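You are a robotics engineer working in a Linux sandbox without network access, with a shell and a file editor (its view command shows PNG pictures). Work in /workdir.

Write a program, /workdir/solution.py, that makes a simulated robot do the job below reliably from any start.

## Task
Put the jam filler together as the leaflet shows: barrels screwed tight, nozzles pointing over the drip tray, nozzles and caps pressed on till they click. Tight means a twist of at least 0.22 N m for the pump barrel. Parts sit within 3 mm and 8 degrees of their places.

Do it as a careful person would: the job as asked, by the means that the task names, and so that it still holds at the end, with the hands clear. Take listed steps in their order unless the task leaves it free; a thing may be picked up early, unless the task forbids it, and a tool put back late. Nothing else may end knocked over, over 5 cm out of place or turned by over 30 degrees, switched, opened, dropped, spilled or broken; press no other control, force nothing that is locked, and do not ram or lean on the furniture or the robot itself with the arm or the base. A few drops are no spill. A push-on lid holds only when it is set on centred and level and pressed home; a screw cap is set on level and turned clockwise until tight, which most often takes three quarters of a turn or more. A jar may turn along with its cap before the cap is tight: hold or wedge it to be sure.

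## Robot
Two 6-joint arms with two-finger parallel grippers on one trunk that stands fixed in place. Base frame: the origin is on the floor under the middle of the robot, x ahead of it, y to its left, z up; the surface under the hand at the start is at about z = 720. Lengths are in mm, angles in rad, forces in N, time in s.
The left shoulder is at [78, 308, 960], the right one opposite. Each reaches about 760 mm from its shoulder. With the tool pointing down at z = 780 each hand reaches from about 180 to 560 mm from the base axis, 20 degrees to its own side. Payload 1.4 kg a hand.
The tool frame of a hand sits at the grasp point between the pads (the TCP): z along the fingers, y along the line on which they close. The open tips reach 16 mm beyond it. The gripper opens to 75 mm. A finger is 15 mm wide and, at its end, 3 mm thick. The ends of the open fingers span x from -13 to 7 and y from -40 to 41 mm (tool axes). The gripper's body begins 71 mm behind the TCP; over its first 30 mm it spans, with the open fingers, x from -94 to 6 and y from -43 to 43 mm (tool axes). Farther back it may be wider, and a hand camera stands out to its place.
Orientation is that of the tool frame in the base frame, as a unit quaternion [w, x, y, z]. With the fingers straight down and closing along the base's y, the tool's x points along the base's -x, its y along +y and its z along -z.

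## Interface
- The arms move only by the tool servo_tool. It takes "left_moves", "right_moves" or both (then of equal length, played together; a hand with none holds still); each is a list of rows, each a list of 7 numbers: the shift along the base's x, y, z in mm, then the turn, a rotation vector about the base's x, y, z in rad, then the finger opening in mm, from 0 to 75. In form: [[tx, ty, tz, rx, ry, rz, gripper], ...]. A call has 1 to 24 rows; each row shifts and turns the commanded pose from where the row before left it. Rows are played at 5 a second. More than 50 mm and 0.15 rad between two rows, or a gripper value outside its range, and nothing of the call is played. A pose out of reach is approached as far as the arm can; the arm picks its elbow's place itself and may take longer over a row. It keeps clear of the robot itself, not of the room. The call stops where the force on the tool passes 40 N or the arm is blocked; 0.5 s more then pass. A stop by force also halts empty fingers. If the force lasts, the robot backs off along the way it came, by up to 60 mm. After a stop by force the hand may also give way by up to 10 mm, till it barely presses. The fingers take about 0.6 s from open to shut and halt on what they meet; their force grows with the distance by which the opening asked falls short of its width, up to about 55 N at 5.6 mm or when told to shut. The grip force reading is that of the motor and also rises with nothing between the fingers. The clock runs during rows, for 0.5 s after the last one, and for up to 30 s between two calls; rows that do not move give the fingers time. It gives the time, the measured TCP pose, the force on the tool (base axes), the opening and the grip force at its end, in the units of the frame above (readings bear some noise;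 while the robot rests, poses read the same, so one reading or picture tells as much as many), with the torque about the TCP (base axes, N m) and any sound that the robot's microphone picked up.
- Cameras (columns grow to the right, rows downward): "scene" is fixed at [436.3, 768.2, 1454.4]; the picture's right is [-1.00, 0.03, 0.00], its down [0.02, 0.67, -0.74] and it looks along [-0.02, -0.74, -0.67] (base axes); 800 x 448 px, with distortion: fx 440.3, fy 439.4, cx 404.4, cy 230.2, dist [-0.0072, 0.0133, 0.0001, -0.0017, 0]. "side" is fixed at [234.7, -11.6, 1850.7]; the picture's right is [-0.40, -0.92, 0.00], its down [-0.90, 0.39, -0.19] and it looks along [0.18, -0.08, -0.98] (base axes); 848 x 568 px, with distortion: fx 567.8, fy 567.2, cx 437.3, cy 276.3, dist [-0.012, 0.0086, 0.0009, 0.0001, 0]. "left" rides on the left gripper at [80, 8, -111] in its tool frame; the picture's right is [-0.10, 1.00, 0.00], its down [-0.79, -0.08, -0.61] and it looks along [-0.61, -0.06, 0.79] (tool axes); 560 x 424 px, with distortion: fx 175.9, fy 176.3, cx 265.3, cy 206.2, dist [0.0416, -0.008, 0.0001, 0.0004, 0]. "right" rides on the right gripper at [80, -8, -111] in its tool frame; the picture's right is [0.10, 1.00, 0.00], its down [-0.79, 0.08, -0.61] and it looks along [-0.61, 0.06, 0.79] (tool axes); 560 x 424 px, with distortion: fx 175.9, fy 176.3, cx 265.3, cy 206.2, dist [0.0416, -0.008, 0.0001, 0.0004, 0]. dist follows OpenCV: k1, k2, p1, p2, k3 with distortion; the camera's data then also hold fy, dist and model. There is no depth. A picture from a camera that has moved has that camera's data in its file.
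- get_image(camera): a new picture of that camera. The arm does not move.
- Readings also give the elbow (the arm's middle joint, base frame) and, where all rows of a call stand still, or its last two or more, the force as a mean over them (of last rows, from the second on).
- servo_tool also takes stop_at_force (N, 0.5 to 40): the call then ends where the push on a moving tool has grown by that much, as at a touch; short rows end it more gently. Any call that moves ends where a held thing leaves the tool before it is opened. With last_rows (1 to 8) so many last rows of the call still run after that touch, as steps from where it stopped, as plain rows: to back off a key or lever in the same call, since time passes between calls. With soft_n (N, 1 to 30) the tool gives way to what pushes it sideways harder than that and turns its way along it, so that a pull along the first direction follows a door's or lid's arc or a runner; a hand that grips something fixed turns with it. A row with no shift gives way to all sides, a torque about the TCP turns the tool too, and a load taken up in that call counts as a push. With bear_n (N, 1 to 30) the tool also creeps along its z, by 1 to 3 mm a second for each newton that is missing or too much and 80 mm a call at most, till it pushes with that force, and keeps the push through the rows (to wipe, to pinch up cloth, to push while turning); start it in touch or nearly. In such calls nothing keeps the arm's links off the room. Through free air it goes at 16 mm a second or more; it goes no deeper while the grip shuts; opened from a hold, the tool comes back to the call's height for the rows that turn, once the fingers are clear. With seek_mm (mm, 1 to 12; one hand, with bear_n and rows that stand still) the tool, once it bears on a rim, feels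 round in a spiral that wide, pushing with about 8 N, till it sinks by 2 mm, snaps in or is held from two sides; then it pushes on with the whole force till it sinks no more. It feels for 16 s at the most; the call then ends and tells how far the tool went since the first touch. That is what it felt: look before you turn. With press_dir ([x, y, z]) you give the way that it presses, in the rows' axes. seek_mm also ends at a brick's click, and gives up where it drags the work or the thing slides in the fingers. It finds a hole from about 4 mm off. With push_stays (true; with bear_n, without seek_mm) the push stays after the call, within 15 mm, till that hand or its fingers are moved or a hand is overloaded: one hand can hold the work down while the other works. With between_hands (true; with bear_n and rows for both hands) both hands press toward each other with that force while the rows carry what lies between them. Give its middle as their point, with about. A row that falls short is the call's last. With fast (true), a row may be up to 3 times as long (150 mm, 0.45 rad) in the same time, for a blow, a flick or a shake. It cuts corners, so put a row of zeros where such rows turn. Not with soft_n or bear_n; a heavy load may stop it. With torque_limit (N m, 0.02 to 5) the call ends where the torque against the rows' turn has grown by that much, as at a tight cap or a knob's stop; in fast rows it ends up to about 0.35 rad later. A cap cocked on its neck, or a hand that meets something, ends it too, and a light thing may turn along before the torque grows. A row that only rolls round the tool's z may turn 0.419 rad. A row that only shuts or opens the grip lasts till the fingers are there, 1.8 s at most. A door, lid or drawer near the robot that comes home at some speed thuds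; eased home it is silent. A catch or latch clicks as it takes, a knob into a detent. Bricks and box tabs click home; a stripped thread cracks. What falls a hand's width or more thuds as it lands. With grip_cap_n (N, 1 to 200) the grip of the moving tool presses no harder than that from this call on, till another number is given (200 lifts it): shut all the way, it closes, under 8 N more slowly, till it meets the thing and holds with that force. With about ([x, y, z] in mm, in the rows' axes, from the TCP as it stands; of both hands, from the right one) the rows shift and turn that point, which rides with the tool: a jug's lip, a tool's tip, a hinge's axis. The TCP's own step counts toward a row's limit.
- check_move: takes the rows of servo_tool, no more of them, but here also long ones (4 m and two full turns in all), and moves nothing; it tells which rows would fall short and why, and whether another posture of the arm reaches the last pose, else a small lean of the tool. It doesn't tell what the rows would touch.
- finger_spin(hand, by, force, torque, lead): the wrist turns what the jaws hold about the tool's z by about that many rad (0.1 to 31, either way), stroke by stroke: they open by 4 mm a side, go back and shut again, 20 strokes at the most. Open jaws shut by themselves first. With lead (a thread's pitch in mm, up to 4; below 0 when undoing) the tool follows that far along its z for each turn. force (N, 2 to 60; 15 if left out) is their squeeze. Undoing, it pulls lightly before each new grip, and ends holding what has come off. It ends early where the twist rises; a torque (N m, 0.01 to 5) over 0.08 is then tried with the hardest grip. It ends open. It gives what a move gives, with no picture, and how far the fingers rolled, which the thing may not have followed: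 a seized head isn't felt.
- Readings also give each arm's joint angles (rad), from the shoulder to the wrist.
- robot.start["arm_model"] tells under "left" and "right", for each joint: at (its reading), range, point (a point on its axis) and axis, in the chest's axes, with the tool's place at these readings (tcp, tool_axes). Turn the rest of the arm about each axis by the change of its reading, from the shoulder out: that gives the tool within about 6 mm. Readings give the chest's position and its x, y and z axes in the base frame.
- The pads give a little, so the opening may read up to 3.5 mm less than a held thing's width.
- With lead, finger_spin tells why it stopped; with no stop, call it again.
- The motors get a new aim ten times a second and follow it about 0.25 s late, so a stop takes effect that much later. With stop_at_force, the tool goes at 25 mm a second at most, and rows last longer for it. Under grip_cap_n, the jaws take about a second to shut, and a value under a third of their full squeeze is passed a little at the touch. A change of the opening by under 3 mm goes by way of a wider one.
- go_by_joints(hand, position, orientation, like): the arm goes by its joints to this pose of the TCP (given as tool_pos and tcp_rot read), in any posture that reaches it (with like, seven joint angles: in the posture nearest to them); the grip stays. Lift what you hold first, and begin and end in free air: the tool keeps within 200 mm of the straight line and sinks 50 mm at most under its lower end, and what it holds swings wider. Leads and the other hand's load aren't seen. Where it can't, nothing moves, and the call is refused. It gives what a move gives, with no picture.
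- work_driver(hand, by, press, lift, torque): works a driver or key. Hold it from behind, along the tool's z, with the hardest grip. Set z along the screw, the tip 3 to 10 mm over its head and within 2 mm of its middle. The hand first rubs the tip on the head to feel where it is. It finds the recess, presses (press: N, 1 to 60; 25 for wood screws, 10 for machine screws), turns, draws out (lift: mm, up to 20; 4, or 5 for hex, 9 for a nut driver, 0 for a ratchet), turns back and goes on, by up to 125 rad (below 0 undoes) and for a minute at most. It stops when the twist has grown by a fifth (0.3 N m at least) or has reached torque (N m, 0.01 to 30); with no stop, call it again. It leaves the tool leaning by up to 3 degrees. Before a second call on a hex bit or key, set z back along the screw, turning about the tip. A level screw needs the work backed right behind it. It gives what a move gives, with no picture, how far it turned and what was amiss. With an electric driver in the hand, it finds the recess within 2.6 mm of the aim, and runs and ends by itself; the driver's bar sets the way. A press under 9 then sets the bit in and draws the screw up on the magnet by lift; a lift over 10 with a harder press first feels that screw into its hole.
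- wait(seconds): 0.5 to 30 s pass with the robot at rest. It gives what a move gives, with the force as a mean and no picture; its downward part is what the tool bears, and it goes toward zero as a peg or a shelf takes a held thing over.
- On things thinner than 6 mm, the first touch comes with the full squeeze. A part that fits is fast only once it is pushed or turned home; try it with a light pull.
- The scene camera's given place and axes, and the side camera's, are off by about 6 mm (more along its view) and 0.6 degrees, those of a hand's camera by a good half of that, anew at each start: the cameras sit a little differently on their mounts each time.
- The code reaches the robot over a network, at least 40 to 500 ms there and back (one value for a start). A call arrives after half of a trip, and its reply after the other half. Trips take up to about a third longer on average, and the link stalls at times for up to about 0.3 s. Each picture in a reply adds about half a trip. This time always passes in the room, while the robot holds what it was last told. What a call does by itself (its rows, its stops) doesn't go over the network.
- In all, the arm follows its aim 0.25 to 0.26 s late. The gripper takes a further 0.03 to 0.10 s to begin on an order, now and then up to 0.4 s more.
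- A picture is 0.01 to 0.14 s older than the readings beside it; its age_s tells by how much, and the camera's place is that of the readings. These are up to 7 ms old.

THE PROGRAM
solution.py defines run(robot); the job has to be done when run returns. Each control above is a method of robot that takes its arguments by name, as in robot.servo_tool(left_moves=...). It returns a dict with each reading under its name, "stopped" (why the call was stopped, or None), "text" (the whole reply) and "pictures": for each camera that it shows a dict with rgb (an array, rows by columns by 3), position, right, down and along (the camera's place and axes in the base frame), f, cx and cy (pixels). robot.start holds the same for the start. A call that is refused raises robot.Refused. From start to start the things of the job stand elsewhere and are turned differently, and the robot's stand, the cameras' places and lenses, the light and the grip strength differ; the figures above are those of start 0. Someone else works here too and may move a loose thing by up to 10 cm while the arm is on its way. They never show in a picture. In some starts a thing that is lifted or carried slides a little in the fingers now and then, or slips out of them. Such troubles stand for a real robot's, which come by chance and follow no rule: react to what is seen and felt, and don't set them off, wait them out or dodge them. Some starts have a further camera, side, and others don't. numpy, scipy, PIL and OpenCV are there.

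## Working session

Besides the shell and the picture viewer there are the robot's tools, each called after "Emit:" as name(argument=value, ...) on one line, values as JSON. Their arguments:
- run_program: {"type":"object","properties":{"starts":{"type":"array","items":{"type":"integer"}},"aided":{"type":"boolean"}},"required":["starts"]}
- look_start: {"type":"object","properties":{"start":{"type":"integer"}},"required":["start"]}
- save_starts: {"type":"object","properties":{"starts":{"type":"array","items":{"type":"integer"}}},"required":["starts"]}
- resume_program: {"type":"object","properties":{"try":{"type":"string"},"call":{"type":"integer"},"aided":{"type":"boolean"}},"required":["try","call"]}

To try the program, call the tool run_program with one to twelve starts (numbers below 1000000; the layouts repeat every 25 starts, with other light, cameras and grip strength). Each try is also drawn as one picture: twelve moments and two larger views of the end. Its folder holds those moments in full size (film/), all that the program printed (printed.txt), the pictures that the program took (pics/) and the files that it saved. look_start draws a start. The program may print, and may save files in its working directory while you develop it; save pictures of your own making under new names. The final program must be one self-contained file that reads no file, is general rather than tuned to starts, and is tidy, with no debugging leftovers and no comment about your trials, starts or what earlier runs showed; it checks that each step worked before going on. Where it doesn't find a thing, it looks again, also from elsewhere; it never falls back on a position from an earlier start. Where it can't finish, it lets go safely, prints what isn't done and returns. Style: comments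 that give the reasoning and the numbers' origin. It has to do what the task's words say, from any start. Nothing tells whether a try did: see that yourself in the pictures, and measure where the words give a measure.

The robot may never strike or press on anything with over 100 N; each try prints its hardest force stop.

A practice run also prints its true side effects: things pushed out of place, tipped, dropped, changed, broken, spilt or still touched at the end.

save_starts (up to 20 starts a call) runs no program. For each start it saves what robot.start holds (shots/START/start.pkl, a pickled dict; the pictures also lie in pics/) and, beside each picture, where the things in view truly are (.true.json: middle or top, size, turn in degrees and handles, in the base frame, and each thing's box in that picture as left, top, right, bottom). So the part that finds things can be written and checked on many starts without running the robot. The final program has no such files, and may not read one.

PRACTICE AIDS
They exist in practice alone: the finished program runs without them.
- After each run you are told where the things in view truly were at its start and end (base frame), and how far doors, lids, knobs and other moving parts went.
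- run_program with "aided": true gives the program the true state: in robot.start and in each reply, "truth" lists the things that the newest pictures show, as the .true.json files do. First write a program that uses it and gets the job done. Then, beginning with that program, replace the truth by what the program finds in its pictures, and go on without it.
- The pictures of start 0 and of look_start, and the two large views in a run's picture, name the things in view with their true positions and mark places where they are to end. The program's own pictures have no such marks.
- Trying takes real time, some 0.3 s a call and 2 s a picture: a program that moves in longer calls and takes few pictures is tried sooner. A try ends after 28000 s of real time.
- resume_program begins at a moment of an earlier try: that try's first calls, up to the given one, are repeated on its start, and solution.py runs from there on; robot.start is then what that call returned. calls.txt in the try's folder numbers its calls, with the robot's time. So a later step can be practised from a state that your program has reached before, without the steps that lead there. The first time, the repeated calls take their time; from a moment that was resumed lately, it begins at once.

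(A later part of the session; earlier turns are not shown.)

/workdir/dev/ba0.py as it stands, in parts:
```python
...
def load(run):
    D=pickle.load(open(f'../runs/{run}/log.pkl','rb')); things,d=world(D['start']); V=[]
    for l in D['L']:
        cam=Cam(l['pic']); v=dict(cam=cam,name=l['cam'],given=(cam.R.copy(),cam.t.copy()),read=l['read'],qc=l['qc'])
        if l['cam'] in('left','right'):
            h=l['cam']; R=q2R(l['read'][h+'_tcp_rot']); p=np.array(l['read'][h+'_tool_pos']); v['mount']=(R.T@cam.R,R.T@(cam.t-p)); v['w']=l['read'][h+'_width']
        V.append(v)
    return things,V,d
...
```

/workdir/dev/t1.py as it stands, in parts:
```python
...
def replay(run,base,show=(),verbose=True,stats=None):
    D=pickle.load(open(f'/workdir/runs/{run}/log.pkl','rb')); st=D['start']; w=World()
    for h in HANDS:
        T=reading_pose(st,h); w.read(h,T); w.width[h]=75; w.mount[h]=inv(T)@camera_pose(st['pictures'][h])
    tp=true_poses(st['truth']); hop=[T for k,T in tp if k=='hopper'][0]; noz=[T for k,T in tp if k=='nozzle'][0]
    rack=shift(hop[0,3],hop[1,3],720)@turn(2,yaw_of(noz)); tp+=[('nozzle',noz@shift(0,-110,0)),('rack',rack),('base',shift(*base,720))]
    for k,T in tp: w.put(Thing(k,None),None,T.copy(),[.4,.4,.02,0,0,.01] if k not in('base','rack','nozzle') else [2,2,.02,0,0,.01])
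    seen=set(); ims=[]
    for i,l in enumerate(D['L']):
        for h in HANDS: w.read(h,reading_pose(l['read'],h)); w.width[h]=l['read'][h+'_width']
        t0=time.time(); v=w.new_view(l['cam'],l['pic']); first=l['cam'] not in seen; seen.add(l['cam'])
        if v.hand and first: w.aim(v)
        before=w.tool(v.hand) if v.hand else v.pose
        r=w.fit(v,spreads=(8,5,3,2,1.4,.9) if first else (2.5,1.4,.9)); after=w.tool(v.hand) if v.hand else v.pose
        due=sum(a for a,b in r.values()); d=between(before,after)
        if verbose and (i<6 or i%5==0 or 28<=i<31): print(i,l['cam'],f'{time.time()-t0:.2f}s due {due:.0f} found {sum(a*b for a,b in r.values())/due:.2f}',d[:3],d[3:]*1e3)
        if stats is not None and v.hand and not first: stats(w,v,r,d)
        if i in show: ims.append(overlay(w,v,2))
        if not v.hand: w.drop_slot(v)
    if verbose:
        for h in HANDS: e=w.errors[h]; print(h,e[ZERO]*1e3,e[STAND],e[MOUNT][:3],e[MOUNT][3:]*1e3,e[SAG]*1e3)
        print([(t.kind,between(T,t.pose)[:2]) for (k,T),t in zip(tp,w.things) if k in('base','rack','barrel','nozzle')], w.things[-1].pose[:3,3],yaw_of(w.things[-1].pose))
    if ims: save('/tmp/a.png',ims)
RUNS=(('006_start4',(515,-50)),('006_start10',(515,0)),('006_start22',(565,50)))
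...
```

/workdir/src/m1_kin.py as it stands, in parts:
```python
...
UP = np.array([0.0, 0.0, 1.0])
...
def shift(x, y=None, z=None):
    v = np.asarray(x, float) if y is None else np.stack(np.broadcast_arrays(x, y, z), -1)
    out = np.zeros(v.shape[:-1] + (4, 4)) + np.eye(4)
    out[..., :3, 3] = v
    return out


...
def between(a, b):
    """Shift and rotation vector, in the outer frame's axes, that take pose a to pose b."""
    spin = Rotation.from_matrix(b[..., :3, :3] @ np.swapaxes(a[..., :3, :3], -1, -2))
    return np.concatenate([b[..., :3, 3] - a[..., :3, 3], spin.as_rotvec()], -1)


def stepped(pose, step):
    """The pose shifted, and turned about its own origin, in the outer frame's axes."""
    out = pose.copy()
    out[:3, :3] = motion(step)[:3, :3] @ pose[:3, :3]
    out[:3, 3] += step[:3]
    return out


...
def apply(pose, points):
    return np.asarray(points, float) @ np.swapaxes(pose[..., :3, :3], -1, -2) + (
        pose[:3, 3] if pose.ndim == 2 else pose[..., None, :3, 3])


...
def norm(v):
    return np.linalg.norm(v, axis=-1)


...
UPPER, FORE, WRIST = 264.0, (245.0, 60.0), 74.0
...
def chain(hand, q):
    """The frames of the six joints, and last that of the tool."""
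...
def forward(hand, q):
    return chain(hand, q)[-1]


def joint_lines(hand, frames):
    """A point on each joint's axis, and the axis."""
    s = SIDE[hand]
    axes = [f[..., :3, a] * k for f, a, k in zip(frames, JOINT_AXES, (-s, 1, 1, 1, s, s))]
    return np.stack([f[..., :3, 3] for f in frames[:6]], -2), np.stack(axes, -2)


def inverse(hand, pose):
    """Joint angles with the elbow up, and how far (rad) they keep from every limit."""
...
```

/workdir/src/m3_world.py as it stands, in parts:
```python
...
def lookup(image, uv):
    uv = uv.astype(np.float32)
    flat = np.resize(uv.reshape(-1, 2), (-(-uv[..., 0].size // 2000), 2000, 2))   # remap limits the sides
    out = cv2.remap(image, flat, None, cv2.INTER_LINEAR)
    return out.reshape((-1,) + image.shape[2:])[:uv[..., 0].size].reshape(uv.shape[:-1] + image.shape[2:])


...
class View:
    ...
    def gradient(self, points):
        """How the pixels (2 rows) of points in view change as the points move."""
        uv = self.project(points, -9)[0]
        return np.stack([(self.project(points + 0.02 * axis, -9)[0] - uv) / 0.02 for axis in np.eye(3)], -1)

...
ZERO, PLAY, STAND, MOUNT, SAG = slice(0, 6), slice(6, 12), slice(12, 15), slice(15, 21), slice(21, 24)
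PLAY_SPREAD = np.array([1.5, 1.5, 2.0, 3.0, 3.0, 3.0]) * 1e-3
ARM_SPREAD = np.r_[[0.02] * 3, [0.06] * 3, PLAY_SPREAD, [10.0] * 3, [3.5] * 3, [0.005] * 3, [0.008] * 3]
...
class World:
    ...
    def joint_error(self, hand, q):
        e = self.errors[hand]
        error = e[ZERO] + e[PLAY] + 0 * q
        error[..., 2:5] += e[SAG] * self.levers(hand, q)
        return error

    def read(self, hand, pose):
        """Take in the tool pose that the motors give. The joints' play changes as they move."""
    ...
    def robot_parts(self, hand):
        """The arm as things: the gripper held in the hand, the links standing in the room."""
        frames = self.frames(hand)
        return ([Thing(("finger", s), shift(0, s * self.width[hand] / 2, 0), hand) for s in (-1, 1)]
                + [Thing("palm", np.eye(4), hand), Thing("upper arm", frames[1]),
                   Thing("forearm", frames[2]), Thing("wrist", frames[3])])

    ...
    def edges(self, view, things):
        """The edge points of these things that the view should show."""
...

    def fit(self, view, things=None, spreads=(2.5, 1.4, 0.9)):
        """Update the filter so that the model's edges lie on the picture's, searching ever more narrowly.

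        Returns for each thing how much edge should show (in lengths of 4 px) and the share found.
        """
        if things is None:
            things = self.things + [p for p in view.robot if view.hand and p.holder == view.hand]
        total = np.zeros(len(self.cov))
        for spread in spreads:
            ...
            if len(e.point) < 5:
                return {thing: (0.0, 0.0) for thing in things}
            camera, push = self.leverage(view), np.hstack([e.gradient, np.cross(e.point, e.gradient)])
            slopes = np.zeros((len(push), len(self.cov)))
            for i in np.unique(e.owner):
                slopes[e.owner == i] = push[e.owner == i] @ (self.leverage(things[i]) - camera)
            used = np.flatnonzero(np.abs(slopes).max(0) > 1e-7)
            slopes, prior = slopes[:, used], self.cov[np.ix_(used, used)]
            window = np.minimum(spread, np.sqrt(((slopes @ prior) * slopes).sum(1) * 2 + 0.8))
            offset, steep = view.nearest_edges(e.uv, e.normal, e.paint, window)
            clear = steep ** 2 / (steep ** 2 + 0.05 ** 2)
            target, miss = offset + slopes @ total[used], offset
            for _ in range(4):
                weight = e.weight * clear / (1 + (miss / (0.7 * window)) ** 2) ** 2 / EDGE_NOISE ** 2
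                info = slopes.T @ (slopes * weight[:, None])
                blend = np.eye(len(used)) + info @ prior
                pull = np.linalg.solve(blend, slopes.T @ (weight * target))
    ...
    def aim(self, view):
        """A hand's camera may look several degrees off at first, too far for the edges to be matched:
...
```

```bash
cd /workdir/dev && export OMP_NUM_THREADS=1 OPENBLAS_NUM_THREADS=1 && cat > /tmp/y.py <<'E'
import sys; sys.path.insert(0,'/workdir/dev')
from t1 import *
from scipy.optimize import least_squares
O=pickle.load(open('/tmp/free.pkl','rb'))
for run,_ in RUNS:
  D=pickle.load(open(f'/workdir/runs/{run}/log.pkl','rb'))
  for h in HANDS:
    V=[(k[1],o) for k,o in O.items() if k[0]==run and o['h']==h]; w=World()
    q=np.array([inverse(h,o['nom'])[0] for i,o in V]); C=np.array([o['cam'] for i,o in V]); M=V[0][1]['M']
    def res(x):
        w.errors[h][:]=x; T=shift(x[STAND])@forward(h,q+w.joint_error(h,q))@stepped(M,x[MOUNT]); return between(T,C)*[1,1,1,200,200,200]
    s=least_squares(lambda x:np.r_[res(x).ravel(),x/ARM_SPREAD*.7],np.zeros(24),loss='cauchy',x_scale=ARM_SPREAD); R=res(s.x)
    print(run,h,'zero',s.x[ZERO]*1e3,'rms',1.48*np.median(np.abs(R),0))
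    for (i,o),r,qq,c in zip(V,R,q,C):
        if norm(r)>3.2:
            P,A=joint_lines(h,chain(h,qq)); J=np.vstack([np.cross(A,c[:3,3]-P).T,200*A.T]); dq=np.linalg.solve(J.T@J+200*np.eye(6),J.T@r)
            l=D['L'][i]['read']; print('  ',i,np.round(qq*100),'dq',dq*1e3,'f',round(o['f'],2),l[h+'_ft_force'],l[h+'_torque'],'err',(qq-o['qc'])*1e3)
E
python /tmp/y.py; grep -n -i -B1 -A1 block /workdir/runs/006_start*/printed.txt; sed -n 44,58p /workdir/runs/006_start4/calls.txt
```

```text
006_start4 left zero [-17.6  15.4 -25.6 -41.7 -67.4  38. ] rms [0.4 1.  1.  0.3 0.5 0.6]
   15 [ 47. 112.  34. 128. 157.   1.] dq [ -0.3  11.9 -63.5  10.7   2.3   0.9] f 0.71 [1.4, -0.8, -1.1] [0.0, 0.04, 0.0] err [ -0.8 -32.7  70.3 -27.7   2.8   5.8]
   16 [ 66.  86.  98. 121. 157.   1.] dq [ 0.2  1.  53.1 -2.   0.4  0.8] f 0.71 [-2.2, 2.2, -0.1] [0.03, 0.01, 0.01] err [ -0.  -13.4  25.6 -17.2  -3.8  -4.9]
006_start4 right zero [ -1.1   6.2  -7.7  -9.6   7.5 -60.1] rms [0.3 0.5 0.4 0.3 0.2 0.6]
006_start10 left zero [ -2.    7.5  -5.  -29.2 -12.9  13.1] rms [0.4 0.8 0.8 0.3 0.3 0.5]
006_start10 right zero [ 14.9  13.1 -30.1  73.8  57.1  -9.9] rms [1.1 1.  0.6 0.3 0.6 0.6]
   35 [ 69.  63. 150.  48. 135. -35.] dq [ 14.3  -6.3  16.6 -17.2  23.5  16.1] f 0.53 [2.6, 2.3, -0.6] [-0.05, 0.04, -0.01] err [-1.7  3.3  5.7  2.4  3.9  9.8]
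   40 [ 39. 122.  49. 124. 120. -85.] dq [   2.7 -104.3  205.6 -110.9    0.8    5.3] f 0.73 [1.5, 1.0, -1.8] [0.0, 0.03, -0.04] err [ -2.6 -57.1 245.4 -73.1   6.4   9.2]
   41 [ 60.  82. 106. 112. 156.   0.] dq [  0.3  -2.6 -43.4  -2.3  -1.3  -1.5] f 0.71 [0.8, 1.3, 0.0] [0.02, 0.02, 0.01] err [  0.7   2.   -8.1   6.2  -8.9 -11.4]
   49 [ 56. 108.  55. 113. 179.  49.] dq [  3.6 -38.   77.8 -38.3   0.6   2.6] f 0.7 [-3.8, -2.6, -1.0] [-0.03, -0.01, 0.0] err [  1.9 -19.4  35.3 -28.3  10.5   7.9]
006_start22 left zero [ 5.1  6.8 -9.6 82.   8.1 30.6] rms [0.6 0.6 0.8 0.7 0.7 0.6]
   5 [ 51. 111.  48. 134. 213. 124.] dq [  10.2 -138.4  269.3 -137.5    0.6  -12.1] f 0.4 [-2.8, 2.5, -0.4] [-0.06, -0.1, -0.02] err [  1.  -14.7  21.4 -44.6  -8.9  -8.3]
   7 [ 11.  89.  84. 131. 169.  84.] dq [  3.  -48.8  88.3 -53.   -1.2  -7.9] f 0.44 [4.1, 0.2, 0.6] [0.05, -0.04, 0.0] err [-0.9 -3.2  9.8 -3.   5.4 -9.6]
   12 [ 60.  67. 123. 111. 202. 124.] dq [  0.8   0.9 -15.2  15.7 -10.4  -9.6] f 0.4 [2.4, -1.9, 1.1] [0.03, 0.03, 0.0] err [ -0.5  -0.1   5.9   2.4 -10.4  -9.2]
   27 [ 38.  71. 105. 133. 168. 121.] dq [ -5.    8.8 -17.1   9.   -9.5  -8.6] f 0.7 [-3.5, 1.8, -1.0] [0.03, -0.01, 0.02] err [-0.1 -5.1  4.7 -3.  -6.7 -8.5]
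006_start22 right zero [-4.2 13.3 -8.4 31.7 -6.3 42.9] rms [0.8 0.5 0.7 0.6 0.6 0.7]
   52 [  58.  114.   43.  146.  131. -111.] dq [ -5.  -19.6  45.1 -25.   -5.3  -1.6] f 0.61 [2.8, 1.3, -0.3] [-0.01, 0.04, -0.01] err [ -1.9 -11.1  37.4 -14.8   8.3   8.2]
/workdir/runs/006_start22/printed.txt:1:stopped (right hand): the arm was blocked; the commanded pose is now the measured one None
/workdir/runs/006_start22/printed.txt:2:stopped (right hand): the arm was blocked; the commanded pose is now the measured one None
/workdir/runs/006_start22/printed.txt-3-real 1797880668.7128544 1797880802.5887094
44 41.9 s servo_tool
45 42.0 s get_image
46 43.4 s go_by_joints
47 44.9 s servo_tool
48 45.0 s get_image
49 46.3 s go_by_joints
50 47.7 s servo_tool
51 47.8 s get_image
52 49.1 s go_by_joints
53 50.8 s servo_tool
54 50.9 s get_image
55 52.1 s go_by_joints
56 53.3 s servo_tool
57 53.4 s get_image
58 55.1 s go_by_joints
```

```bash
cd /workdir/src && python - <<'E'
s=open('m3_world.py').read()
s=s.replace("PLAY_SPREAD = np.array([1.5, 1.5, 2.0, 3.0, 3.0, 3.0]) * 1e-3","PLAY_SPREAD = np.array([2.0, 2.0, 3.0, 3.5, 3.5, 4.0]) * 1e-3")
s=s.replace("sum(1) * 2 + 0.8))","sum(1) * 3 + 0.8))").replace("spreads=(2.5, 1.4, 0.9)):","spreads=(4, 2.2, 1.3, 0.9)):")
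s+='''
    def take_in(self, view):
        """Fit a picture. If the room as a whole doesn't match, aim the camera anew; failing that, learn nothing.

        Returns what fit does, or None.
        """
        cov, errors = self.cov.copy(), {h: e.copy() for h, e in self.errors.items()}
        poses = [(item, item.pose) for item in self.posed + [view]]
        for wide in (False, True, None):
            self.cov, self.errors = cov.copy(), {h: e.copy() for h, e in errors.items()}
            for item, pose in poses:
                item.pose = pose
            if wide is None:
                return None
            if wide and view.slot is None:
                slot = self.arm_slot[view.hand][PLAY]
                self.cov[slot, slot] += 0.02 ** 2
                self.aim(view)
            seen = self.fit(view, spreads=(8, 5, 3, 2, 1.3, 0.9)) if wide else self.fit(view)
            room = np.array([seen[t] for t in self.things if t.holder not in HANDS])
            if room[:, 0] @ room[:, 1] > 0.52 * room[:, 0].sum():
                return seen
'''
open('m3_world.py','w').write(s)
s=open('../dev/t1.py').read()
s=s.replace("        if v.hand and first: w.aim(v)\n","").replace("r=w.fit(v,spreads=(8,5,3,2,1.4,.9) if first else (2.5,1.4,.9));","r=w.take_in(v);").replace("        due=sum(a for","        if r is None: print(run,i,'FAILED'); continue\n        due=sum(a for")
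open('../dev/t1.py','w').write(s)
E
cat >> /workdir/dev/util.py <<'E'
class EdgeStats:
    """regress edge offsets on the two face normals, per edge group"""
    def __init__(s): s.D={}
    def add(s,w,v,maxd=330):
        e,miss,steep,things=w.last; idx=e.columns[7]
        lum=lookup(v.image,e.uv-e.normal*1.2).mean(1)-lookup(v.image,e.uv+e.normal*1.2).mean(1)
        for i,t in enumerate(things):
            T=w.pose(t); R=T[:3,:3]; eye=apply(inv(T),v.pose[:3,3])
            for k in np.flatnonzero((e.owner==i)&(norm(e.point-v.pose[:3,3])<maxd)):
                row=t.shape.edges[idx[k]]; f1,f2=row[6:9],row[9:12]; g=e.gradient[k]@R; s_=eye-row[:3]
                cr=row[14]==0 and s_@f1>0 and s_@f2>0
                s.D.setdefault((str(t.kind if isinstance(t.kind,str) else t.kind[0]),t.shape.labels[idx[k]].split(' [')[0],'cr' if cr else 'si'),[]).append((miss[k],steep[k],e.weight[k],g@f1,g@f2,norm(g),lum[k],row[14]))
    def report(s,only=None):
        for key in sorted(s.D):
            if only and key[0] not in only: continue
            A=np.array(s.D[key]); m,st,wt=A[:,:3].T
            if wt.sum()<12: continue
            X=A[:,3:5] if A[0,7]==0 and key[2]=='cr' else A[:,3:6] if A[0,7]==0 else A[:,5:6]; x=np.zeros(X.shape[1]); ok=st>.03
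            for _ in range(8):
                r=m-X@x; W=wt*ok/(1+(r/.6)**2)**2; x=np.linalg.solve(X.T@(X*W[:,None])+np.eye(len(x))*2,X.T@(W*m))
            print(f"{key[0]:8}{key[1]:22}{key[2]} n{wt.sum():5.0f} hit {np.average(ok&(abs(m)<.8),weights=wt):.2f}>{np.average(ok&(abs(r)<.8),weights=wt):.2f} med {np.median(abs(r[ok])) if ok.any() else 9:.2f} st {np.median(st):.2f} lum {np.median(A[:,6]):+.2f}/{np.mean(A[:,6]>0):.1f} fix",np.array2string(x,precision=1))
E
cat > /workdir/dev/t2.py <<'E'
from t1 import *
S=EdgeStats()
for run,b in RUNS: replay(run,b,(),False,lambda w,v,r,d:S.add(w,v))
S.report(sys.argv[1:])
E
cd /workdir/dev; export OMP_NUM_THREADS=1 OPENBLAS_NUM_THREADS=1; python t2.py
```

```text
006_start22 7 FAILED
bar     217:line z0           si n 1466 hit 0.60>0.64 med 0.44 st 0.13 lum -0.02/0.5 fix [ 0.3 -0.2 -0.1]
bar     217:line z8           cr n  785 hit 0.72>0.72 med 0.31 st 0.16 lum +0.12/0.6 fix [-0.1 -0. ]
bar     217:line z8           si n 1533 hit 0.88>0.88 med 0.18 st 0.17 lum +0.28/0.8 fix [-0.1  0.1 -0. ]
bar     218:line z24          si n 1101 hit 0.83>0.84 med 0.32 st 0.19 lum -0.24/0.0 fix [-1.1 -0.2  0.3]
bar     218:line z8           si n  818 hit 0.51>0.64 med 0.40 st 0.13 lum -0.15/0.1 fix [-1.4  0.1 -0.1]
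bar     220:rim z8 r5         cr n  424 hit 0.94>0.98 med 0.21 st 0.31 lum +0.62/1.0 fix [ 0.2 -0.2]
bar     220:rim z8 r5         si n  396 hit 0.99>0.99 med 0.18 st 0.31 lum +0.62/1.0 fix [ 0.3 -0.1 -0.1]
barrel  207:flanks z8 r23     si n  141 hit 0.54>0.57 med 0.59 st 0.07 lum +0.01/0.5 fix [0.3]
barrel  207:rim z0 r23        si n  406 hit 0.31>0.39 med 0.95 st 0.08 lum -0.02/0.4 fix [ 0.9 -0.   0.2]
barrel  207:rim z17 r23       cr n  285 hit 0.58>0.82 med 0.30 st 0.13 lum -0.14/0.1 fix [ 0.9 -0.4]
barrel  207:rim z17 r23       si n  151 hit 0.48>0.47 med 0.70 st 0.08 lum +0.02/0.5 fix [ 0.1 -0.   0. ]
barrel  208:flanks z44 r21    si n  760 hit 0.58>0.59 med 0.29 st 0.05 lum +0.04/0.6 fix [0.1]
barrel  208:rim z70 r17       cr n  665 hit 0.80>0.83 med 0.32 st 0.20 lum +0.34/1.0 fix [-0.7 -0.3]
barrel  208:rim z70 r17       si n  660 hit 0.82>0.93 med 0.23 st 0.23 lum +0.41/1.0 fix [ 0.2 -0.4 -0.2]
barrel  208:rim z70 r21       cr n  769 hit 0.52>0.52 med 0.56 st 0.08 lum -0.03/0.4 fix [-0.4 -0.2]
barrel  208:rim z70 r21       si n  759 hit 0.50>0.50 med 0.51 st 0.07 lum +0.02/0.5 fix [-0.3  0.2 -0.1]
base    161:line z14          cr n 1325 hit 0.50>0.55 med 0.67 st 0.14 lum +0.14/0.7 fix [0.4 0.3]
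base    161:line z14          si n 3396 hit 0.56>0.61 med 0.55 st 0.11 lum +0.14/0.8 fix [ 0.6 -1.   0.7]
base    162:line z42          cr n 1446 hit 0.55>0.77 med 0.30 st 0.12 lum +0.21/1.0 fix [-0.9  0.3]
base    162:line z42          si n 3509 hit 0.95>0.95 med 0.15 st 0.20 lum +0.38/0.9 fix [ 0.  -0.   0.1]
base    164:flanks z55 r16    si n 1406 hit 0.56>0.56 med 0.46 st 0.06 lum -0.03/0.4 fix [0.]
base    164:rim z66 r12       cr n 1639 hit 0.70>0.77 med 0.31 st 0.16 lum +0.29/1.0 fix [-0.8 -0.8]
base    164:rim z66 r12       si n 1633 hit 0.91>0.95 med 0.18 st 0.21 lum +0.42/1.0 fix [ 0.5 -0.2 -0.3]
base    164:rim z66 r16       cr n 2179 hit 0.42>0.47 med 0.61 st 0.06 lum -0.01/0.5 fix [-1.1 -0.2]
base    164:rim z66 r16       si n 2217 hit 0.64>0.66 med 0.40 st 0.12 lum -0.14/0.2 fix [ 0.4  0.1 -0.1]
base    166:flanks z51 r10    si n  946 hit 0.45>0.45 med 0.62 st 0.06 lum +0.03/0.6 fix [0.2]
base    166:rim z58 r10       cr n 1648 hit 0.66>0.68 med 0.35 st 0.08 lum +0.08/0.7 fix [-0.5  0.1]
base    166:rim z58 r10       si n 1728 hit 0.42>0.54 med 0.46 st 0.07 lum -0.05/0.4 fix [0.7 0.1 0.2]
base    166:rim z58 r6        cr n  985 hit 0.83>0.89 med 0.28 st 0.23 lum +0.44/1.0 fix [-0.5 -0.5]
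base    166:rim z58 r6        si n  974 hit 0.95>0.96 med 0.19 st 0.27 lum +0.53/1.0 fix [ 0.7 -0.2 -0. ]
base    167:flanks z54 r22    si n  423 hit 0.46>0.60 med 0.43 st 0.06 lum -0.03/0.4 fix [0.5]
base    167:rim z64 r17       cr n  624 hit 0.70>0.73 med 0.37 st 0.09 lum +0.09/0.7 fix [-0.7 -0.6]
base    167:rim z64 r17       si n  724 hit 0.84>0.84 med 0.29 st 0.16 lum +0.30/0.9 fix [ 0.2  0.1 -0.1]
base    167:rim z64 r22       cr n  943 hit 0.37>0.46 med 0.59 st 0.06 lum -0.04/0.3 fix [-0.9  0.1]
base    167:rim z64 r22       si n  779 hit 0.48>0.52 med 0.53 st 0.07 lum -0.03/0.4 fix [-0.6  0.6  0.1]
base    169:line z17          si n 1600 hit 0.89>0.90 med 0.26 st 0.12 lum +0.22/0.9 fix [-0.4 -0.1  0.2]
base    171:line z17          si n 1404 hit 0.79>0.82 med 0.29 st 0.16 lum +0.26/0.9 fix [-0.1 -0.3  0. ]
cap     224:flanks z9 r11     si n  184 hit 0.92>0.88 med 0.23 st 0.19 lum -0.40/0.0 fix [0.2]
cap     224:rim z0 r11        si n  326 hit 0.94>0.95 med 0.14 st 0.21 lum -0.42/0.0 fix [-0.4  0.3  0. ]
cap     224:rim z18 r11       si n  423 hit 0.92>0.98 med 0.18 st 0.23 lum -0.44/0.0 fix [0.  0.1 0.2]
cap     225:rim z22 r9        si n  397 hit 0.55>0.82 med 0.27 st 0.22 lum -0.35/0.1 fix [-1.6  0.9  0.4]
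finger  263:line z-11         si n  596 hit 0.86>0.85 med 0.30 st 0.29 lum -0.53/0.0 fix [-0.3  0.5 -0.2]
finger  263:line z-26         si n  894 hit 0.83>0.86 med 0.30 st 0.30 lum -0.55/0.0 fix [ 0.1  0.3 -0.1]
finger  263:line z-42         si n  894 hit 0.85>0.84 med 0.32 st 0.31 lum -0.57/0.0 fix [ 0.3  0.  -0.2]
finger  263:line z5           si n  894 hit 0.84>0.89 med 0.30 st 0.28 lum -0.51/0.0 fix [ 0.   0.5 -0.2]
finger  265:line z-11         si n 1072 hit 0.65>0.79 med 0.21 st 0.27 lum -0.46/0.1 fix [-0.6  1.8 -0.1]
finger  265:line z6           si n 1075 hit 0.77>0.77 med 0.18 st 0.24 lum -0.43/0.1 fix [-0.1  0.5 -0. ]
follower236:rim z0 r41        si n  568 hit 0.02>0.70 med 0.24 st 0.09 lum -0.26/0.0 fix [-1.7 -0.4 -0.9]
follower236:rim z4 r41        si n  423 hit 0.76>0.98 med 0.18 st 0.10 lum -0.17/0.0 fix [ 1.  -0.7 -0.2]
follower237:flanks z24 r5     si n  233 hit 0.01>0.01 med 0.48 st 0.01 lum +0.08/0.9 fix [0.1]
follower238:flanks z51 r8     si n  167 hit 0.60>0.63 med 0.27 st 0.08 lum -0.18/0.2 fix [0.1]
follower238:rim z43 r8        si n  191 hit 0.30>0.39 med 0.24 st 0.02 lum +0.01/0.5 fix [-0.3 -0.2 -0.3]
follower238:rim z60 r8        si n  222 hit 0.83>0.92 med 0.22 st 0.10 lum -0.27/0.0 fix [-0.4 -0.  -0.2]
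hopper  233:flanks z80 r45    si n  107 hit 0.94>0.94 med 0.08 st 0.09 lum +0.17/0.9 fix [-0.1]
hopper  233:rim z118 r45      cr n  175 hit 0.37>0.37 med 0.35 st 0.03 lum +0.02/0.7 fix [-0.2  0. ]
hopper  233:rim z118 r45      si n   37 hit 0.94>0.98 med 0.24 st 0.07 lum +0.12/1.0 fix [-0.2 -0.  -0.1]
hopper  233:rim z42 r45       si n  162 hit 0.85>0.84 med 0.19 st 0.15 lum +0.27/0.9 fix [-0.2  0.  -0. ]
lid     243:rim z12 r48       si n   55 hit 1.00>1.00 med 0.11 st 0.16 lum -0.23/0.0 fix [ 0.3 -0.1 -0. ]
lid     243:rim z7 r48        si n   38 hit 0.08>0.79 med 0.37 st 0.11 lum -0.12/0.0 fix [-0.5 -0.5 -0.6]
lid     244:flanks z22 r9     si n   16 hit 0.00>0.34 med 0.19 st 0.03 lum -0.02/0.3 fix [0.6]
lid     244:rim z32 r9        si n   20 hit 0.00>0.20 med 0.20 st 0.02 lum +0.09/1.0 fix [-0.2 -0.3 -0.3]
nozzle  191:flanks z24 r10    si n  165 hit 0.90>0.90 med 0.18 st 0.15 lum +0.04/0.7 fix [0.1]
nozzle  191:rim z13 r10       si n  118 hit 0.95>0.93 med 0.21 st 0.14 lum +0.05/0.9 fix [ 0.  -0.1 -0.1]
nozzle  191:rim z34 r10       si n  178 hit 0.98>0.98 med 0.14 st 0.18 lum +0.06/1.0 fix [-0.2 -0.  -0.1]
nozzle  193:flanks z24 r4     si n  840 hit 0.97>0.98 med 0.14 st 0.21 lum +0.42/1.0 fix [-0.1]
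palm    269:flanks z-98 r28   si n 1095 hit 0.85>0.85 med 0.11 st 0.31 lum -0.64/0.1 fix [-0.]
palm    271:line z-85         si n 1883 hit 0.82>0.82 med 0.08 st 0.28 lum -0.56/0.0 fix [ 0.1 -0.3  0.1]
piston  211:flanks z8 r16     si n   74 hit 0.86>0.90 med 0.32 st 0.12 lum -0.14/0.0 fix [0.]
piston  211:rim z0 r16        si n  181 hit 0.71>0.78 med 0.24 st 0.08 lum -0.28/0.0 fix [-0.2 -0.1 -0.2]
piston  211:rim z16 r16       si n  153 hit 0.77>0.89 med 0.24 st 0.12 lum -0.28/0.0 fix [-0.5  0.3  0.1]
piston  212:flanks z45 r7     si n  644 hit 0.78>0.78 med 0.21 st 0.08 lum +0.04/0.6 fix [0.]
piston  212:rim z75 r7        si n  128 hit 0.76>0.77 med 0.32 st 0.13 lum -0.24/0.1 fix [-0.1  0.  -0.1]
piston  213:flanks z86 r4     si n  399 hit 0.80>0.80 med 0.20 st 0.10 lum -0.06/0.4 fix [-0.]
piston  213:rim z98 r4        si n  157 hit 0.43>0.53 med 0.52 st 0.10 lum -0.04/0.4 fix [-0.5  0.2 -0.2]
rack    174:line z0           si n  405 hit 0.55>0.72 med 0.42 st 0.09 lum -0.19/0.0 fix [ 0.7 -0.   0.4]
rack    174:line z6           si n  135 hit 0.51>0.61 med 0.53 st 0.05 lum -0.11/0.0 fix [-0.3  0.2  0. ]
ring    202:flanks z4 r22     si n   57 hit 0.99>0.96 med 0.17 st 0.25 lum -0.10/0.1 fix [0.]
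ring    202:rim z0 r22        si n  433 hit 0.25>0.58 med 0.47 st 0.18 lum -0.40/0.0 fix [-1.1 -0.2 -0.4]
ring    202:rim z8 r17        si n  413 hit 0.99>0.99 med 0.13 st 0.25 lum -0.09/0.3 fix [-0.4  0.1  0.1]
ring    202:rim z8 r22        si n  561 hit 1.00>1.00 med 0.11 st 0.25 lum -0.19/0.0 fix [-0.1  0.1 -0. ]
ring    203:rim z0 r17        si n  416 hit 0.33>0.57 med 0.55 st 0.20 lum -0.25/0.1 fix [-1.1 -0.1 -0.3]
tray    180:line z0           si n   85 hit 0.74>0.98 med 0.18 st 0.11 lum -0.23/0.0 fix [ 0.3 -0.5 -0.3]
tray    186:line z18          si n  396 hit 0.99>0.99 med 0.15 st 0.16 lum -0.34/0.0 fix [ 0.1 -0.1 -0. ]
valve   197:flanks z5 r11     si n   71 hit 0.92>0.91 med 0.22 st 0.08 lum -0.23/0.0 fix [-0.1]
valve   197:rim z0 r11        si n  231 hit 0.09>0.63 med 0.31 st 0.06 lum -0.35/0.0 fix [-0.9 -0.4 -0.7]
valve   197:rim z10 r11       si n  185 hit 0.89>0.95 med 0.25 st 0.09 lum -0.30/0.0 fix [ 0.3 -0.   0.1]
valve   198:flanks z15 r7     si n   99 hit 0.30>0.35 med 0.49 st 0.03 lum +0.10/0.9 fix [-0.4]
valve   198:rim z20 r6        si n  193 hit 0.85>0.85 med 0.26 st 0.11 lum -0.21/0.2 fix [-0.2  0.1 -0. ]
```

```bash
cd /workdir/src && cat > m2_shapes.py <<'E'
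from m1_kin import *  #DEV
import sys  #DEV
from scipy.spatial import ConvexHull


# --------------------------------------------------------------------------
# What the things look like. All sizes are measured from pictures of them.
# --------------------------------------------------------------------------

# For each paint, the change of colour on entering it from something grey. The three colours' rows are at
# right angles to the colour itself, so shading on the part doesn't shift its edge. Steel mirrors the room,
# so any change counts there.
RED, GREEN, BLUE, DARK, LIGHT, STEEL = range(6)
PAINTS = np.array([[0.18, -0.42, -0.45], [-0.50, 0.38, -0.47], [-0.66, -0.28, 0.34],
                   [-1 / 3] * 3, [1 / 3] * 3, [0, 0, 0]], np.float32)


class Shape:
    """Edges to look for, spots of known colour, and solids that hide things and are in the way."""

    def __init__(self, paint=STEEL):
        self.paint = paint
        self.edges = np.zeros((0, 20))
        self.tubes, self.hulls = [], []
        self.spots = np.zeros((0, 3))
        self.corners = np.zeros((0, 3))
        self.labels = []  #DEV

    def edge(self, paint, points, along, step, faces=(0, 0), radius=0.0, slope=0.0, side=0,
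             trust=1.0, crease=0.0, sink=0.0):
        """Points of an edge between two faces or, with side, of the outline of a rod of that radius.

        An edge counts by trust where it is an outline. Where both its faces show it counts by crease,
        and seems sunk into the material by its rounding.
        """
        n = len(points)
        vectors = [np.broadcast_to(v, (n, 3)) for v in (points, along, *faces)]
        numbers = [np.broadcast_to(v, n) for v in (radius, slope, side, step, paint, trust, crease, sink)]
        f = sys._getframe(1); names = []  #DEV
        while f.f_code.co_name in ("line", "rim", "flanks", "tube", "box"): names.append(f.f_code.co_name); f = f.f_back  #DEV
        self.labels += [f"{f.f_lineno}:{names[0] if names else ''} z{np.mean(np.asarray(points)[:, 2]):.0f} " + (f"r{np.ptp(np.asarray(points)[:, 0]) / 2:.0f}" if names[:1] == ["rim"] else f"r{np.mean(radius):.0f}" if side else str(np.round(faces[1])))] * n  #DEV
        self.edges = np.vstack([self.edges, np.column_stack(vectors + numbers)])

    def line(self, paint, a, b, faces, **more):
        a, b = np.array(a, float), np.array(b, float)
        n = max(2, int(norm(b - a) / 5))
        t = np.arange(1, n + 1)[:, None] / (n + 1)
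        self.edge(paint, a + t * (b - a), (b - a) / norm(b - a), norm(b - a) / n, faces, **more)

    def rim(self, paint, r, z, up=1, out=1, at=(0, 0), **more):
        """A level circle between a face that looks up (or down) and a wall that looks out (or in)."""
        n = int(12 + r)
        a = (np.arange(n) + 0.5) * 2 * np.pi / n
        radial = np.column_stack([np.cos(a), np.sin(a), 0 * a])
        self.edge(paint, r * radial + (*at, z), np.cross(UP, radial), 2 * np.pi * r / n,
                  (up * UP, out * radial), **more)

    def flanks(self, paint, a, b, r0, r1=None, **more):
        a, b, r1 = np.array(a, float), np.array(b, float), r0 if r1 is None else r1
        length = norm(b - a)
        n = max(1, int(length / 4))
        t = np.arange(1, n + 1) / (n + 1)
        for side in (-1, 1):
            self.edge(paint, a + t[:, None] * (b - a), (b - a) / length, length / n,
                      radius=r0 + t * (r1 - r0), slope=(r1 - r0) / length, side=side, **more)

    def tube(self, paint, r, z0, z1, bore=0.0, at=(0, 0), show="top side foot", **more):
        self.tubes.append((*at, bore, r, z0, z1))
        self.corners = np.vstack([self.corners] + [
            (at[0] + r * np.cos(a), at[1] + r * np.sin(a), z)
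            for a in np.arange(12) * np.pi / 6 for z in (z0, z1)])
        if "top" in show:
            self.rim(paint, r, z1, at=at, **more)
        if "foot" in show:
            self.rim(paint, r, z0, up=-1, at=at, **more)
        if "side" in show:
            self.flanks(paint, (*at, z0), (*at, z1), r, **more)

    def hull(self, points):
        self.hulls.append(np.unique(ConvexHull(points).equations.round(6), axis=0))
        self.corners = np.vstack([self.corners, points])

    def box(self, paint, xs, ys, zs, show="", radius=0.0, **more):
        self.hull([(x, y, z) for x in xs for y in ys for z in zs])
        x0, x1, y0, y1 = xs[0] + radius, xs[1] - radius, ys[0] + radius, ys[1] - radius
        sides = (((x0, y0), (x1, y0), (0, -1, 0)), ((x0, y1), (x1, y1), (0, 1, 0)),
                 ((x0, y0), (x0, y1), (-1, 0, 0)), ((x1, y0), (x1, y1), (1, 0, 0)))
        for name, z, face in (("top", zs[1] - radius, UP), ("foot", zs[0] + radius, -UP)):
            for a, b, normal in sides if name in show else ():
                self.line(paint, (*a, z), (*b, z), (face, np.array(normal)), radius=radius, **more)

    def ring_of_spots(self, r, z, n=8):
        a = np.arange(n) * 2 * np.pi / n
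        self.spots = np.column_stack([r * np.cos(a), r * np.sin(a), np.full(n, z)])

    def outline(self, eye):
        """For an eye in the shape's frame: the edge points, their tangents and outward normals,
        paints and weights."""
        e = self.edges
        centre, along, face1, face2 = e[:, 0:3], e[:, 3:6], e[:, 6:9], e[:, 9:12]
        radius, slope, side, _, paint, trust, crease, sink = e[:, 12:].T
        sight = eye - centre
        height = (sight * along).sum(1)
        toward = sight - height[:, None] * along
        distance = norm(toward) + 1e-9
        toward /= distance[:, None]
        across = np.cross(along, toward)
        shown = np.where(side != 0, 1, ((sight * face1).sum(1) > 0) * 1 + ((sight * face2).sum(1) > 0))
        side = np.where(side != 0, side, np.sign((across * (face1 + face2)).sum(1)))
        cos = np.clip((radius + slope * height) / distance, -1, 1)
        out = cos[:, None] * toward + (side * np.sqrt(1 - cos * cos))[:, None] * across
        both = (shown == 2)[:, None]
        points = centre + np.where(both, (radius - sink)[:, None] * (face1 + face2), radius[:, None] * out)
        return (points, along + slope[:, None] * out, np.where(both, face2 - face1, out),
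                paint.astype(int), np.choose(shown, (0, trust, crease)))

    def hides(self, eye, points, skin=1.0):
        """Which points lie behind or inside the solids, these being thinner by skin."""
        ray = points - eye
        ray[np.abs(ray) < 1e-9] = 1e-9
        hit = np.zeros(len(points), bool)
        flat = (ray[:, :2] ** 2).sum(1)
        for x, y, bore, r, z0, z1 in self.tubes:
            a, b = (z0 + skin - eye[2]) / ray[:, 2], (z1 - skin - eye[2]) / ray[:, 2]
            enter, leave = np.maximum(np.minimum(a, b), 0), np.minimum(np.maximum(a, b), 1)
            off = eye[:2] - (x, y)
            half = ray[:, :2] @ off
            near, first, last = (flat * t * t + 2 * half * t + off @ off
                                 for t in (np.clip(-half / flat, enter, leave), enter, leave))
            in_wall = (bore == 0) | (np.maximum(first, last) > (bore + skin) ** 2)
            hit |= (enter < leave) & (near < (r - skin) ** 2) & in_wall
        for planes in self.hulls:
            rate = ray @ planes[:, :3].T
            t = -(planes[:, :3] @ eye + planes[:, 3] + skin) / np.where(rate == 0, 1e-9, rate)
            hit |= np.where(rate < 0, t, 0).max(1).clip(0) < np.where(rate >= 0, t, 1).min(1).clip(None, 1)
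        return hit

    def distance(self, points):
        """How far the points lie outside the solids (below zero: inside)."""
        gap = np.full(len(points), np.inf)
        for x, y, bore, r, z0, z1 in self.tubes:
            rho = np.hypot(points[:, 0] - x, points[:, 1] - y)
            a = np.maximum(rho - r, bore - rho) if bore else rho - r
            b = np.maximum(points[:, 2] - z1, z0 - points[:, 2])
            gap = np.minimum(gap, np.where((a > 0) & (b > 0), np.hypot(a, b), np.maximum(a, b)))
        for planes in self.hulls:
            gap = np.minimum(gap, (points @ planes[:, :3].T + planes[:, 3]).max(1))
        return gap


# The filler's base has its origin on the table midway between the two necks, x away from the robot.
NECKS = ((0.0, 60.0), (0.0, -60.0))
NOZZLE_SOCKETS = ((-40.0, 22.0), (-40.0, -22.0))
HOPPER_SOCKET = (72.0, 0.0)
# The rack has its origin under the hopper.
NOZZLE_HOLDERS = ((-75.0, 55.0), (-75.0, -55.0))


def part_shapes():
    shapes = {}

    s = shapes["base"] = Shape(LIGHT)
    s.box(LIGHT, (-123.3, 108.5), (-99.5, 99.5), (0, 14), "top", radius=1, trust=0.2)
    s.box(LIGHT, (-57, 100), (-87.7, 87.7), (14, 44), "top", radius=2, crease=0.3, sink=0.8)
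    for places, r, bore, top in ((NECKS, 16.5, 12.3, 66), (NOZZLE_SOCKETS, 10.6, 6.1, 58.3),
                                 ((HOPPER_SOCKET,), 22.3, 17, 64)):
        for at in places:
            s.tube(STEEL, r, 44, top, bore, at, "top side", trust=0.25)
            s.rim(LIGHT, bore, top, out=-1, at=at, crease=0.7, sink=0.65)
    for y in (-60, 60):
        s.box(LIGHT, (-106, -71), (y - 3, y + 3), (14, 16.8), "top", trust=0.6)
    for x in (-118.5, -59):
        s.box(LIGHT, (x - 2.8, x + 2.8), (-29.5, 29.5), (14, 17), "top", trust=0.6)

    s = shapes["rack"] = Shape(DARK)
    s.box(DARK, (-99.3, 40.3), (-85.8, 85.8), (-0.8, 6), "top foot", trust=0.4)
    s.tube(DARK, 21.6, 6, 30, show="")
    for at in NOZZLE_HOLDERS:
        s.tube(DARK, 10, 6, 22, at=at, show="")

    s = shapes["tray"] = Shape(DARK)
    s.box(DARK, (-52, 52), (-22.8, 22.8), (0, 3), "foot")
    for sign in (-1, 1):
        s.box(DARK, sorted((52.5 * sign, 55 * sign)), (-25, 25), (2, 18))
        s.box(DARK, (-55, 55), sorted((22.5 * sign, 25 * sign)), (2, 18))
        s.line(DARK, (55 * sign, -22, 18), (55 * sign, 22, 18), (UP, (sign, 0, 0)))
        s.line(DARK, (-52, 25 * sign, 18), (52, 25 * sign, 18), (UP, (0, sign, 0)))
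    s.spots = np.array([(x, y, 10.0) for x in (-45, -15, 15, 45) for y in (-16, 16)])

    s = shapes["nozzle"] = Shape(RED)
    s.tube(STEEL, 5, 0, 13, show="")
    s.tube(RED, 10.2, 13, 34)
    s.box(STEEL, (-63.5, -10), (-3.5, 3.5), (20.5, 27.5))
    s.flanks(STEEL, (-12, 0, 24), (-57, 0, 24), 3.7)
    s.ring_of_spots(5, 24, 5)

    s = shapes["valve"] = Shape(GREEN)
    s.tube(GREEN, 11.1, 0, 9.6)
    s.tube(GREEN, 6.6, 9.6, 20, show="top side")
    s.ring_of_spots(6, 7, 5)

    s = shapes["ring"] = Shape(RED)
    s.tube(RED, 22.5, 0, 8, 17.5)
    s.rim(RED, 17.5, 8, out=-1)
    s.rim(RED, 17.5, 0, up=-1, out=-1)
    s.ring_of_spots(20, 4, 10)

    s = shapes["barrel"] = Shape()
    s.tube(STEEL, 23.2, 0, 17, 17, show="side foot", trust=0.4)
    s.rim(DARK, 22.6, 17.9, trust=0, crease=0.6)
    s.tube(STEEL, 20.8, 17, 70, 17, show="side")
    s.rim(STEEL, 20.8, 70, trust=0.4)
    s.rim(LIGHT, 17.4, 70, out=-1, crease=1, sink=0.3)

    s = shapes["piston"] = Shape(BLUE)
    s.tube(BLUE, 16, 0, 15.5)
    s.tube(STEEL, 7, 15.5, 74.6, show="top side")
    s.tube(STEEL, 4, 74.6, 98, show="side")
    s.ring_of_spots(12, 7)

    s = shapes["bar"] = Shape(RED)
    s.box(STEEL, (-75, 75), (-11, 11), (0, 8), "top", crease=0.5)
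    s.box(STEEL, (-75, 75), (-10.8, 10.8), (0, 8), "foot", trust=0.4)
    s.box(RED, (-29.6, 29.6), (-10.2, 10.2), (8, 24), "top foot", radius=1)
    for x in (-60, 60):
        s.rim(LIGHT, 4.8, 8.2, out=-1, at=(x, 0), crease=1)
    s.spots = np.array([(x, y, 16.0) for x in (-24, -8, 8, 24) for y in (-5, 5)])

    s = shapes["cap"] = Shape(DARK)
    s.tube(DARK, 11.3, 0.3, 18.5)
    s.tube(DARK, 9.8, 17, 21, show="top")
    s.ring_of_spots(5, 11, 5)

    s = shapes["hopper"] = Shape()
    s.tube(STEEL, 16.2, 0, 18.5, show="side foot")
    s.tube(STEEL, 24, 23, 33, show="")
    s.tube(STEEL, 35, 31, 42, show="")
    s.flanks(STEEL, (0, 0, 18.5), (0, 0, 41.5), 16.2, 45)
    s.tube(STEEL, 45, 41.5, 118, 42.5, crease=0.3)

    s = shapes["follower"] = Shape(GREEN)
    s.tube(GREEN, 40.3, 0, 4.3, show="top foot")
    s.tube(GREEN, 4.9, 4, 43, show="side", trust=0.3)
    s.tube(GREEN, 8.4, 43, 60)
    s.ring_of_spots(33, 2, 12)

    s = shapes["lid"] = Shape(BLUE)
    s.tube(BLUE, 38.2, 0, 7, show="foot")
    s.tube(BLUE, 47.7, 7, 11.5, show="top foot")
    s.tube(BLUE, 9.3, 11.5, 32, show="top side", trust=0.3)
    s.ring_of_spots(40, 9, 12)
    return shapes


# A finger, by levels along the tool's z: (z, how far it reaches back in x, its thickness).
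# Its front is flat at x = 7 and its pad lies at half the opening.
FINGER = ((16, -6, 2.5), (14, -6.7, 2.5), (-2, -20.1, 4.3), (-20, -32, 9), (-34, -55, 15.3), (-58, -90, 25))


def gripper_shapes():
    shapes = {}
    for sign in (-1, 1):
        s = shapes["finger", sign] = Shape(DARK)
        for levels in (FINGER[:4], FINGER[3:]):
            s.hull([(x, sign * y, z) for z, back, thick in levels
                    for x in (8.5, back - 2) for y in (-1.3, thick + 2)])
        outer = [(7, sign * y, z) for y, z in ((2.0, 14), (4.8, -4), (8.3, -18), (15.3, -34), (21.8, -50))]
        inner = [(back, 0, z) for z, back, _ in FINGER[1:4]]
        for a, b in zip(outer, outer[1:]):
            s.line(DARK, a, b, ((1, 0, 0), (0, sign, 0.3)))
        for a, b in zip(inner, inner[1:]):
            s.line(DARK, a, b, ((0, -sign, 0), (-0.7, 0, 0.7)))
    s = shapes["palm"] = Shape(DARK)
    s.box(DARK, (-94, 9), (-48, 48), (-90, -58))
    s.tube(DARK, 32, -190, -85, at=(-44, 0), show="")
    s.flanks(DARK, (-44, 0, -88), (-44, 0, -108), 28.17)
    for sign in (-1, 1):
        s.line(DARK, (-20, sign * 36.8, -85), (-55, sign * 36.8, -85), (-UP, (0, sign, 0)))

    # The links, in the frames of their joints, only as things in the way.
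    s = shapes["upper arm"] = Shape()
    s.box(STEEL, (-45, 45), (-55, 55), (-45, UPPER + 45))
    s = shapes["forearm"] = Shape()
    s.box(STEEL, (-40, FORE[0] + 35), (-45, 45), (10, 100))
    s = shapes["wrist"] = Shape()
    s.box(STEEL, (-40, 100), (-40, 40), (-WRIST - 35, 35))
    return shapes


SHAPES = {**part_shapes(), **gripper_shapes()}
E
cd /workdir/dev; export OMP_NUM_THREADS=1 OPENBLAS_NUM_THREADS=1; python t2.py | awk '{printf "%s\n", $0}' | sed -E 's/ +/ /g' | grep -vE "fix \[ ?-?0\.[012]? ?( ?-?0\.[012]? ?)*\]"
```

```text
bar 223:line z0 si n 576 hit 0.56>0.58 med 0.53 st 0.13 lum +0.00/0.5 fix [ 0.4 -0.1 -0. ]
bar 224:line z23 si n 1019 hit 0.91>0.89 med 0.18 st 0.17 lum -0.25/0.0 fix [-0.8 -0.2 0.4]
bar 224:line z9 si n 773 hit 0.65>0.65 med 0.51 st 0.12 lum -0.15/0.1 fix [ 0.5 -0.1 0.2]
barrel 209:flanks z8 r23 si n 56 hit 0.53>0.60 med 0.59 st 0.07 lum +0.02/0.6 fix [0.3]
barrel 209:rim z0 r23 si n 166 hit 0.35>0.42 med 0.93 st 0.08 lum -0.04/0.4 fix [0.5 0.1 0.2]
barrel 210:rim z18 r23 cr n 345 hit 0.87>0.87 med 0.28 st 0.13 lum -0.20/0.1 fix [0.3 0.1]
barrel 213:rim z70 r17 cr n 672 hit 0.73>0.85 med 0.29 st 0.20 lum +0.34/1.0 fix [-0.9 -0. ]
base 163:line z13 si n 670 hit 0.48>0.79 med 0.30 st 0.13 lum +0.15/0.9 fix [-2.8 0.6 -0.5]
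base 164:line z42 cr n 1453 hit 0.48>0.76 med 0.31 st 0.12 lum +0.20/1.0 fix [-1. 0.3]
base 168:rim z58 r10 si n 436 hit 0.49>0.55 med 0.42 st 0.07 lum -0.05/0.4 fix [0.3 0.1 0.2]
base 169:rim z58 r6 si n 989 hit 0.96>0.96 med 0.19 st 0.26 lum +0.54/1.0 fix [ 0.4 -0.1 -0.1]
base 169:rim z64 r17 cr n 441 hit 0.48>0.48 med 0.49 st 0.07 lum +0.10/0.7 fix [-0.3 -0. ]
base 169:rim z64 r17 si n 730 hit 0.79>0.78 med 0.30 st 0.16 lum +0.30/0.9 fix [-0.2 0.3 -0. ]
base 169:rim z66 r12 cr n 1171 hit 0.79>0.77 med 0.33 st 0.16 lum +0.29/1.0 fix [-0.3 0.1]
base 169:rim z66 r12 si n 1673 hit 0.94>0.95 med 0.19 st 0.21 lum +0.42/1.0 fix [ 0.4 0. -0.2]
base 171:line z17 si n 960 hit 0.89>0.89 med 0.21 st 0.12 lum +0.23/0.9 fix [-0.4 -0.1 0.2]
cap 231:rim z21 r10 si n 424 hit 0.66>0.95 med 0.23 st 0.23 lum -0.40/0.0 fix [-1.7 0.7 0.4]
finger 270:line z-11 si n 600 hit 0.84>0.80 med 0.25 st 0.28 lum -0.52/0.0 fix [-0.8 0.6 -0.1]
finger 270:line z-42 si n 900 hit 0.84>0.84 med 0.33 st 0.31 lum -0.57/0.0 fix [ 0.3 0.1 -0.2]
finger 270:line z5 si n 900 hit 0.90>0.89 med 0.32 st 0.28 lum -0.52/0.0 fix [-0.1 0.5 -0.3]
finger 272:line z-11 si n 940 hit 0.71>0.88 med 0.25 st 0.29 lum -0.49/0.0 fix [-0.5 2. -0.1]
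finger 272:line z6 si n 940 hit 0.86>0.86 med 0.19 st 0.25 lum -0.45/0.0 fix [-0.1 0.6 -0. ]
follower242:rim z0 r40 si n 569 hit 0.86>0.88 med 0.29 st 0.11 lum -0.24/0.0 fix [-0.4 0.1 -0.1]
follower244:rim z60 r8 si n 225 hit 0.56>0.91 med 0.16 st 0.14 lum -0.25/0.0 fix [-1. 0.1 -0.3]
hopper 239:rim z118 r45 cr n 105 hit 0.34>0.36 med 0.46 st 0.03 lum +0.01/0.6 fix [-0.4 0.1]
lid 249:rim z7 r48 si n 38 hit 0.58>0.90 med 0.27 st 0.10 lum -0.13/0.0 fix [-0.3 -0.2 -0.3]
nozzle 192:flanks z24 r10 si n 170 hit 0.49>0.61 med 0.60 st 0.06 lum +0.04/0.7 fix [-0.3]
nozzle 192:rim z13 r10 si n 131 hit 0.63>0.66 med 0.31 st 0.05 lum +0.03/0.8 fix [ 0.5 -0.1 0.1]
nozzle 192:rim z34 r10 si n 186 hit 0.60>0.82 med 0.38 st 0.06 lum +0.05/0.9 fix [-0.3 -0.2 -0.3]
piston 216:rim z0 r16 si n 189 hit 0.95>0.98 med 0.15 st 0.13 lum -0.28/0.0 fix [-0.5 0.1 -0. ]
piston 216:rim z16 r16 si n 161 hit 0.84>0.96 med 0.25 st 0.16 lum -0.28/0.0 fix [-0.3 0.3 0.1]
rack 176:line z-1 si n 158 hit 0.65>0.77 med 0.46 st 0.09 lum -0.20/0.0 fix [-0.1 0.3 0.3]
ring 203:flanks z4 r22 si n 59 hit 0.67>0.90 med 0.25 st 0.16 lum -0.11/0.1 fix [0.4]
ring 203:rim z0 r22 si n 451 hit 0.96>1.00 med 0.13 st 0.21 lum -0.42/0.0 fix [-0.9 0.4 -0. ]
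ring 203:rim z8 r22 si n 575 hit 0.89>0.95 med 0.20 st 0.17 lum -0.20/0.0 fix [-0.6 0.3 0.1]
ring 204:rim z8 r17 si n 427 hit 0.67>0.75 med 0.35 st 0.14 lum -0.09/0.3 fix [-0.8 0.4 0. ]
ring 205:rim z0 r17 si n 427 hit 0.90>0.93 med 0.19 st 0.16 lum -0.25/0.1 fix [-0.9 0.3 0.1]
valve 198:rim z0 r11 si n 234 hit 0.81>0.98 med 0.19 st 0.13 lum -0.36/0.0 fix [-1.1 0.2 -0.3]
valve 198:rim z10 r11 si n 199 hit 0.85>0.93 med 0.22 st 0.15 lum -0.32/0.0 fix [0.3 0.1 0.2]
valve 199:flanks z15 r7 si n 101 hit 0.02>0.10 med 0.90 st 0.00 lum +0.10/0.9 fix [-0.6]
valve 199:rim z20 r6 si n 195 hit 0.74>0.75 med 0.25 st 0.13 lum -0.22/0.1 fix [-0.5 0.2 0. ]
```

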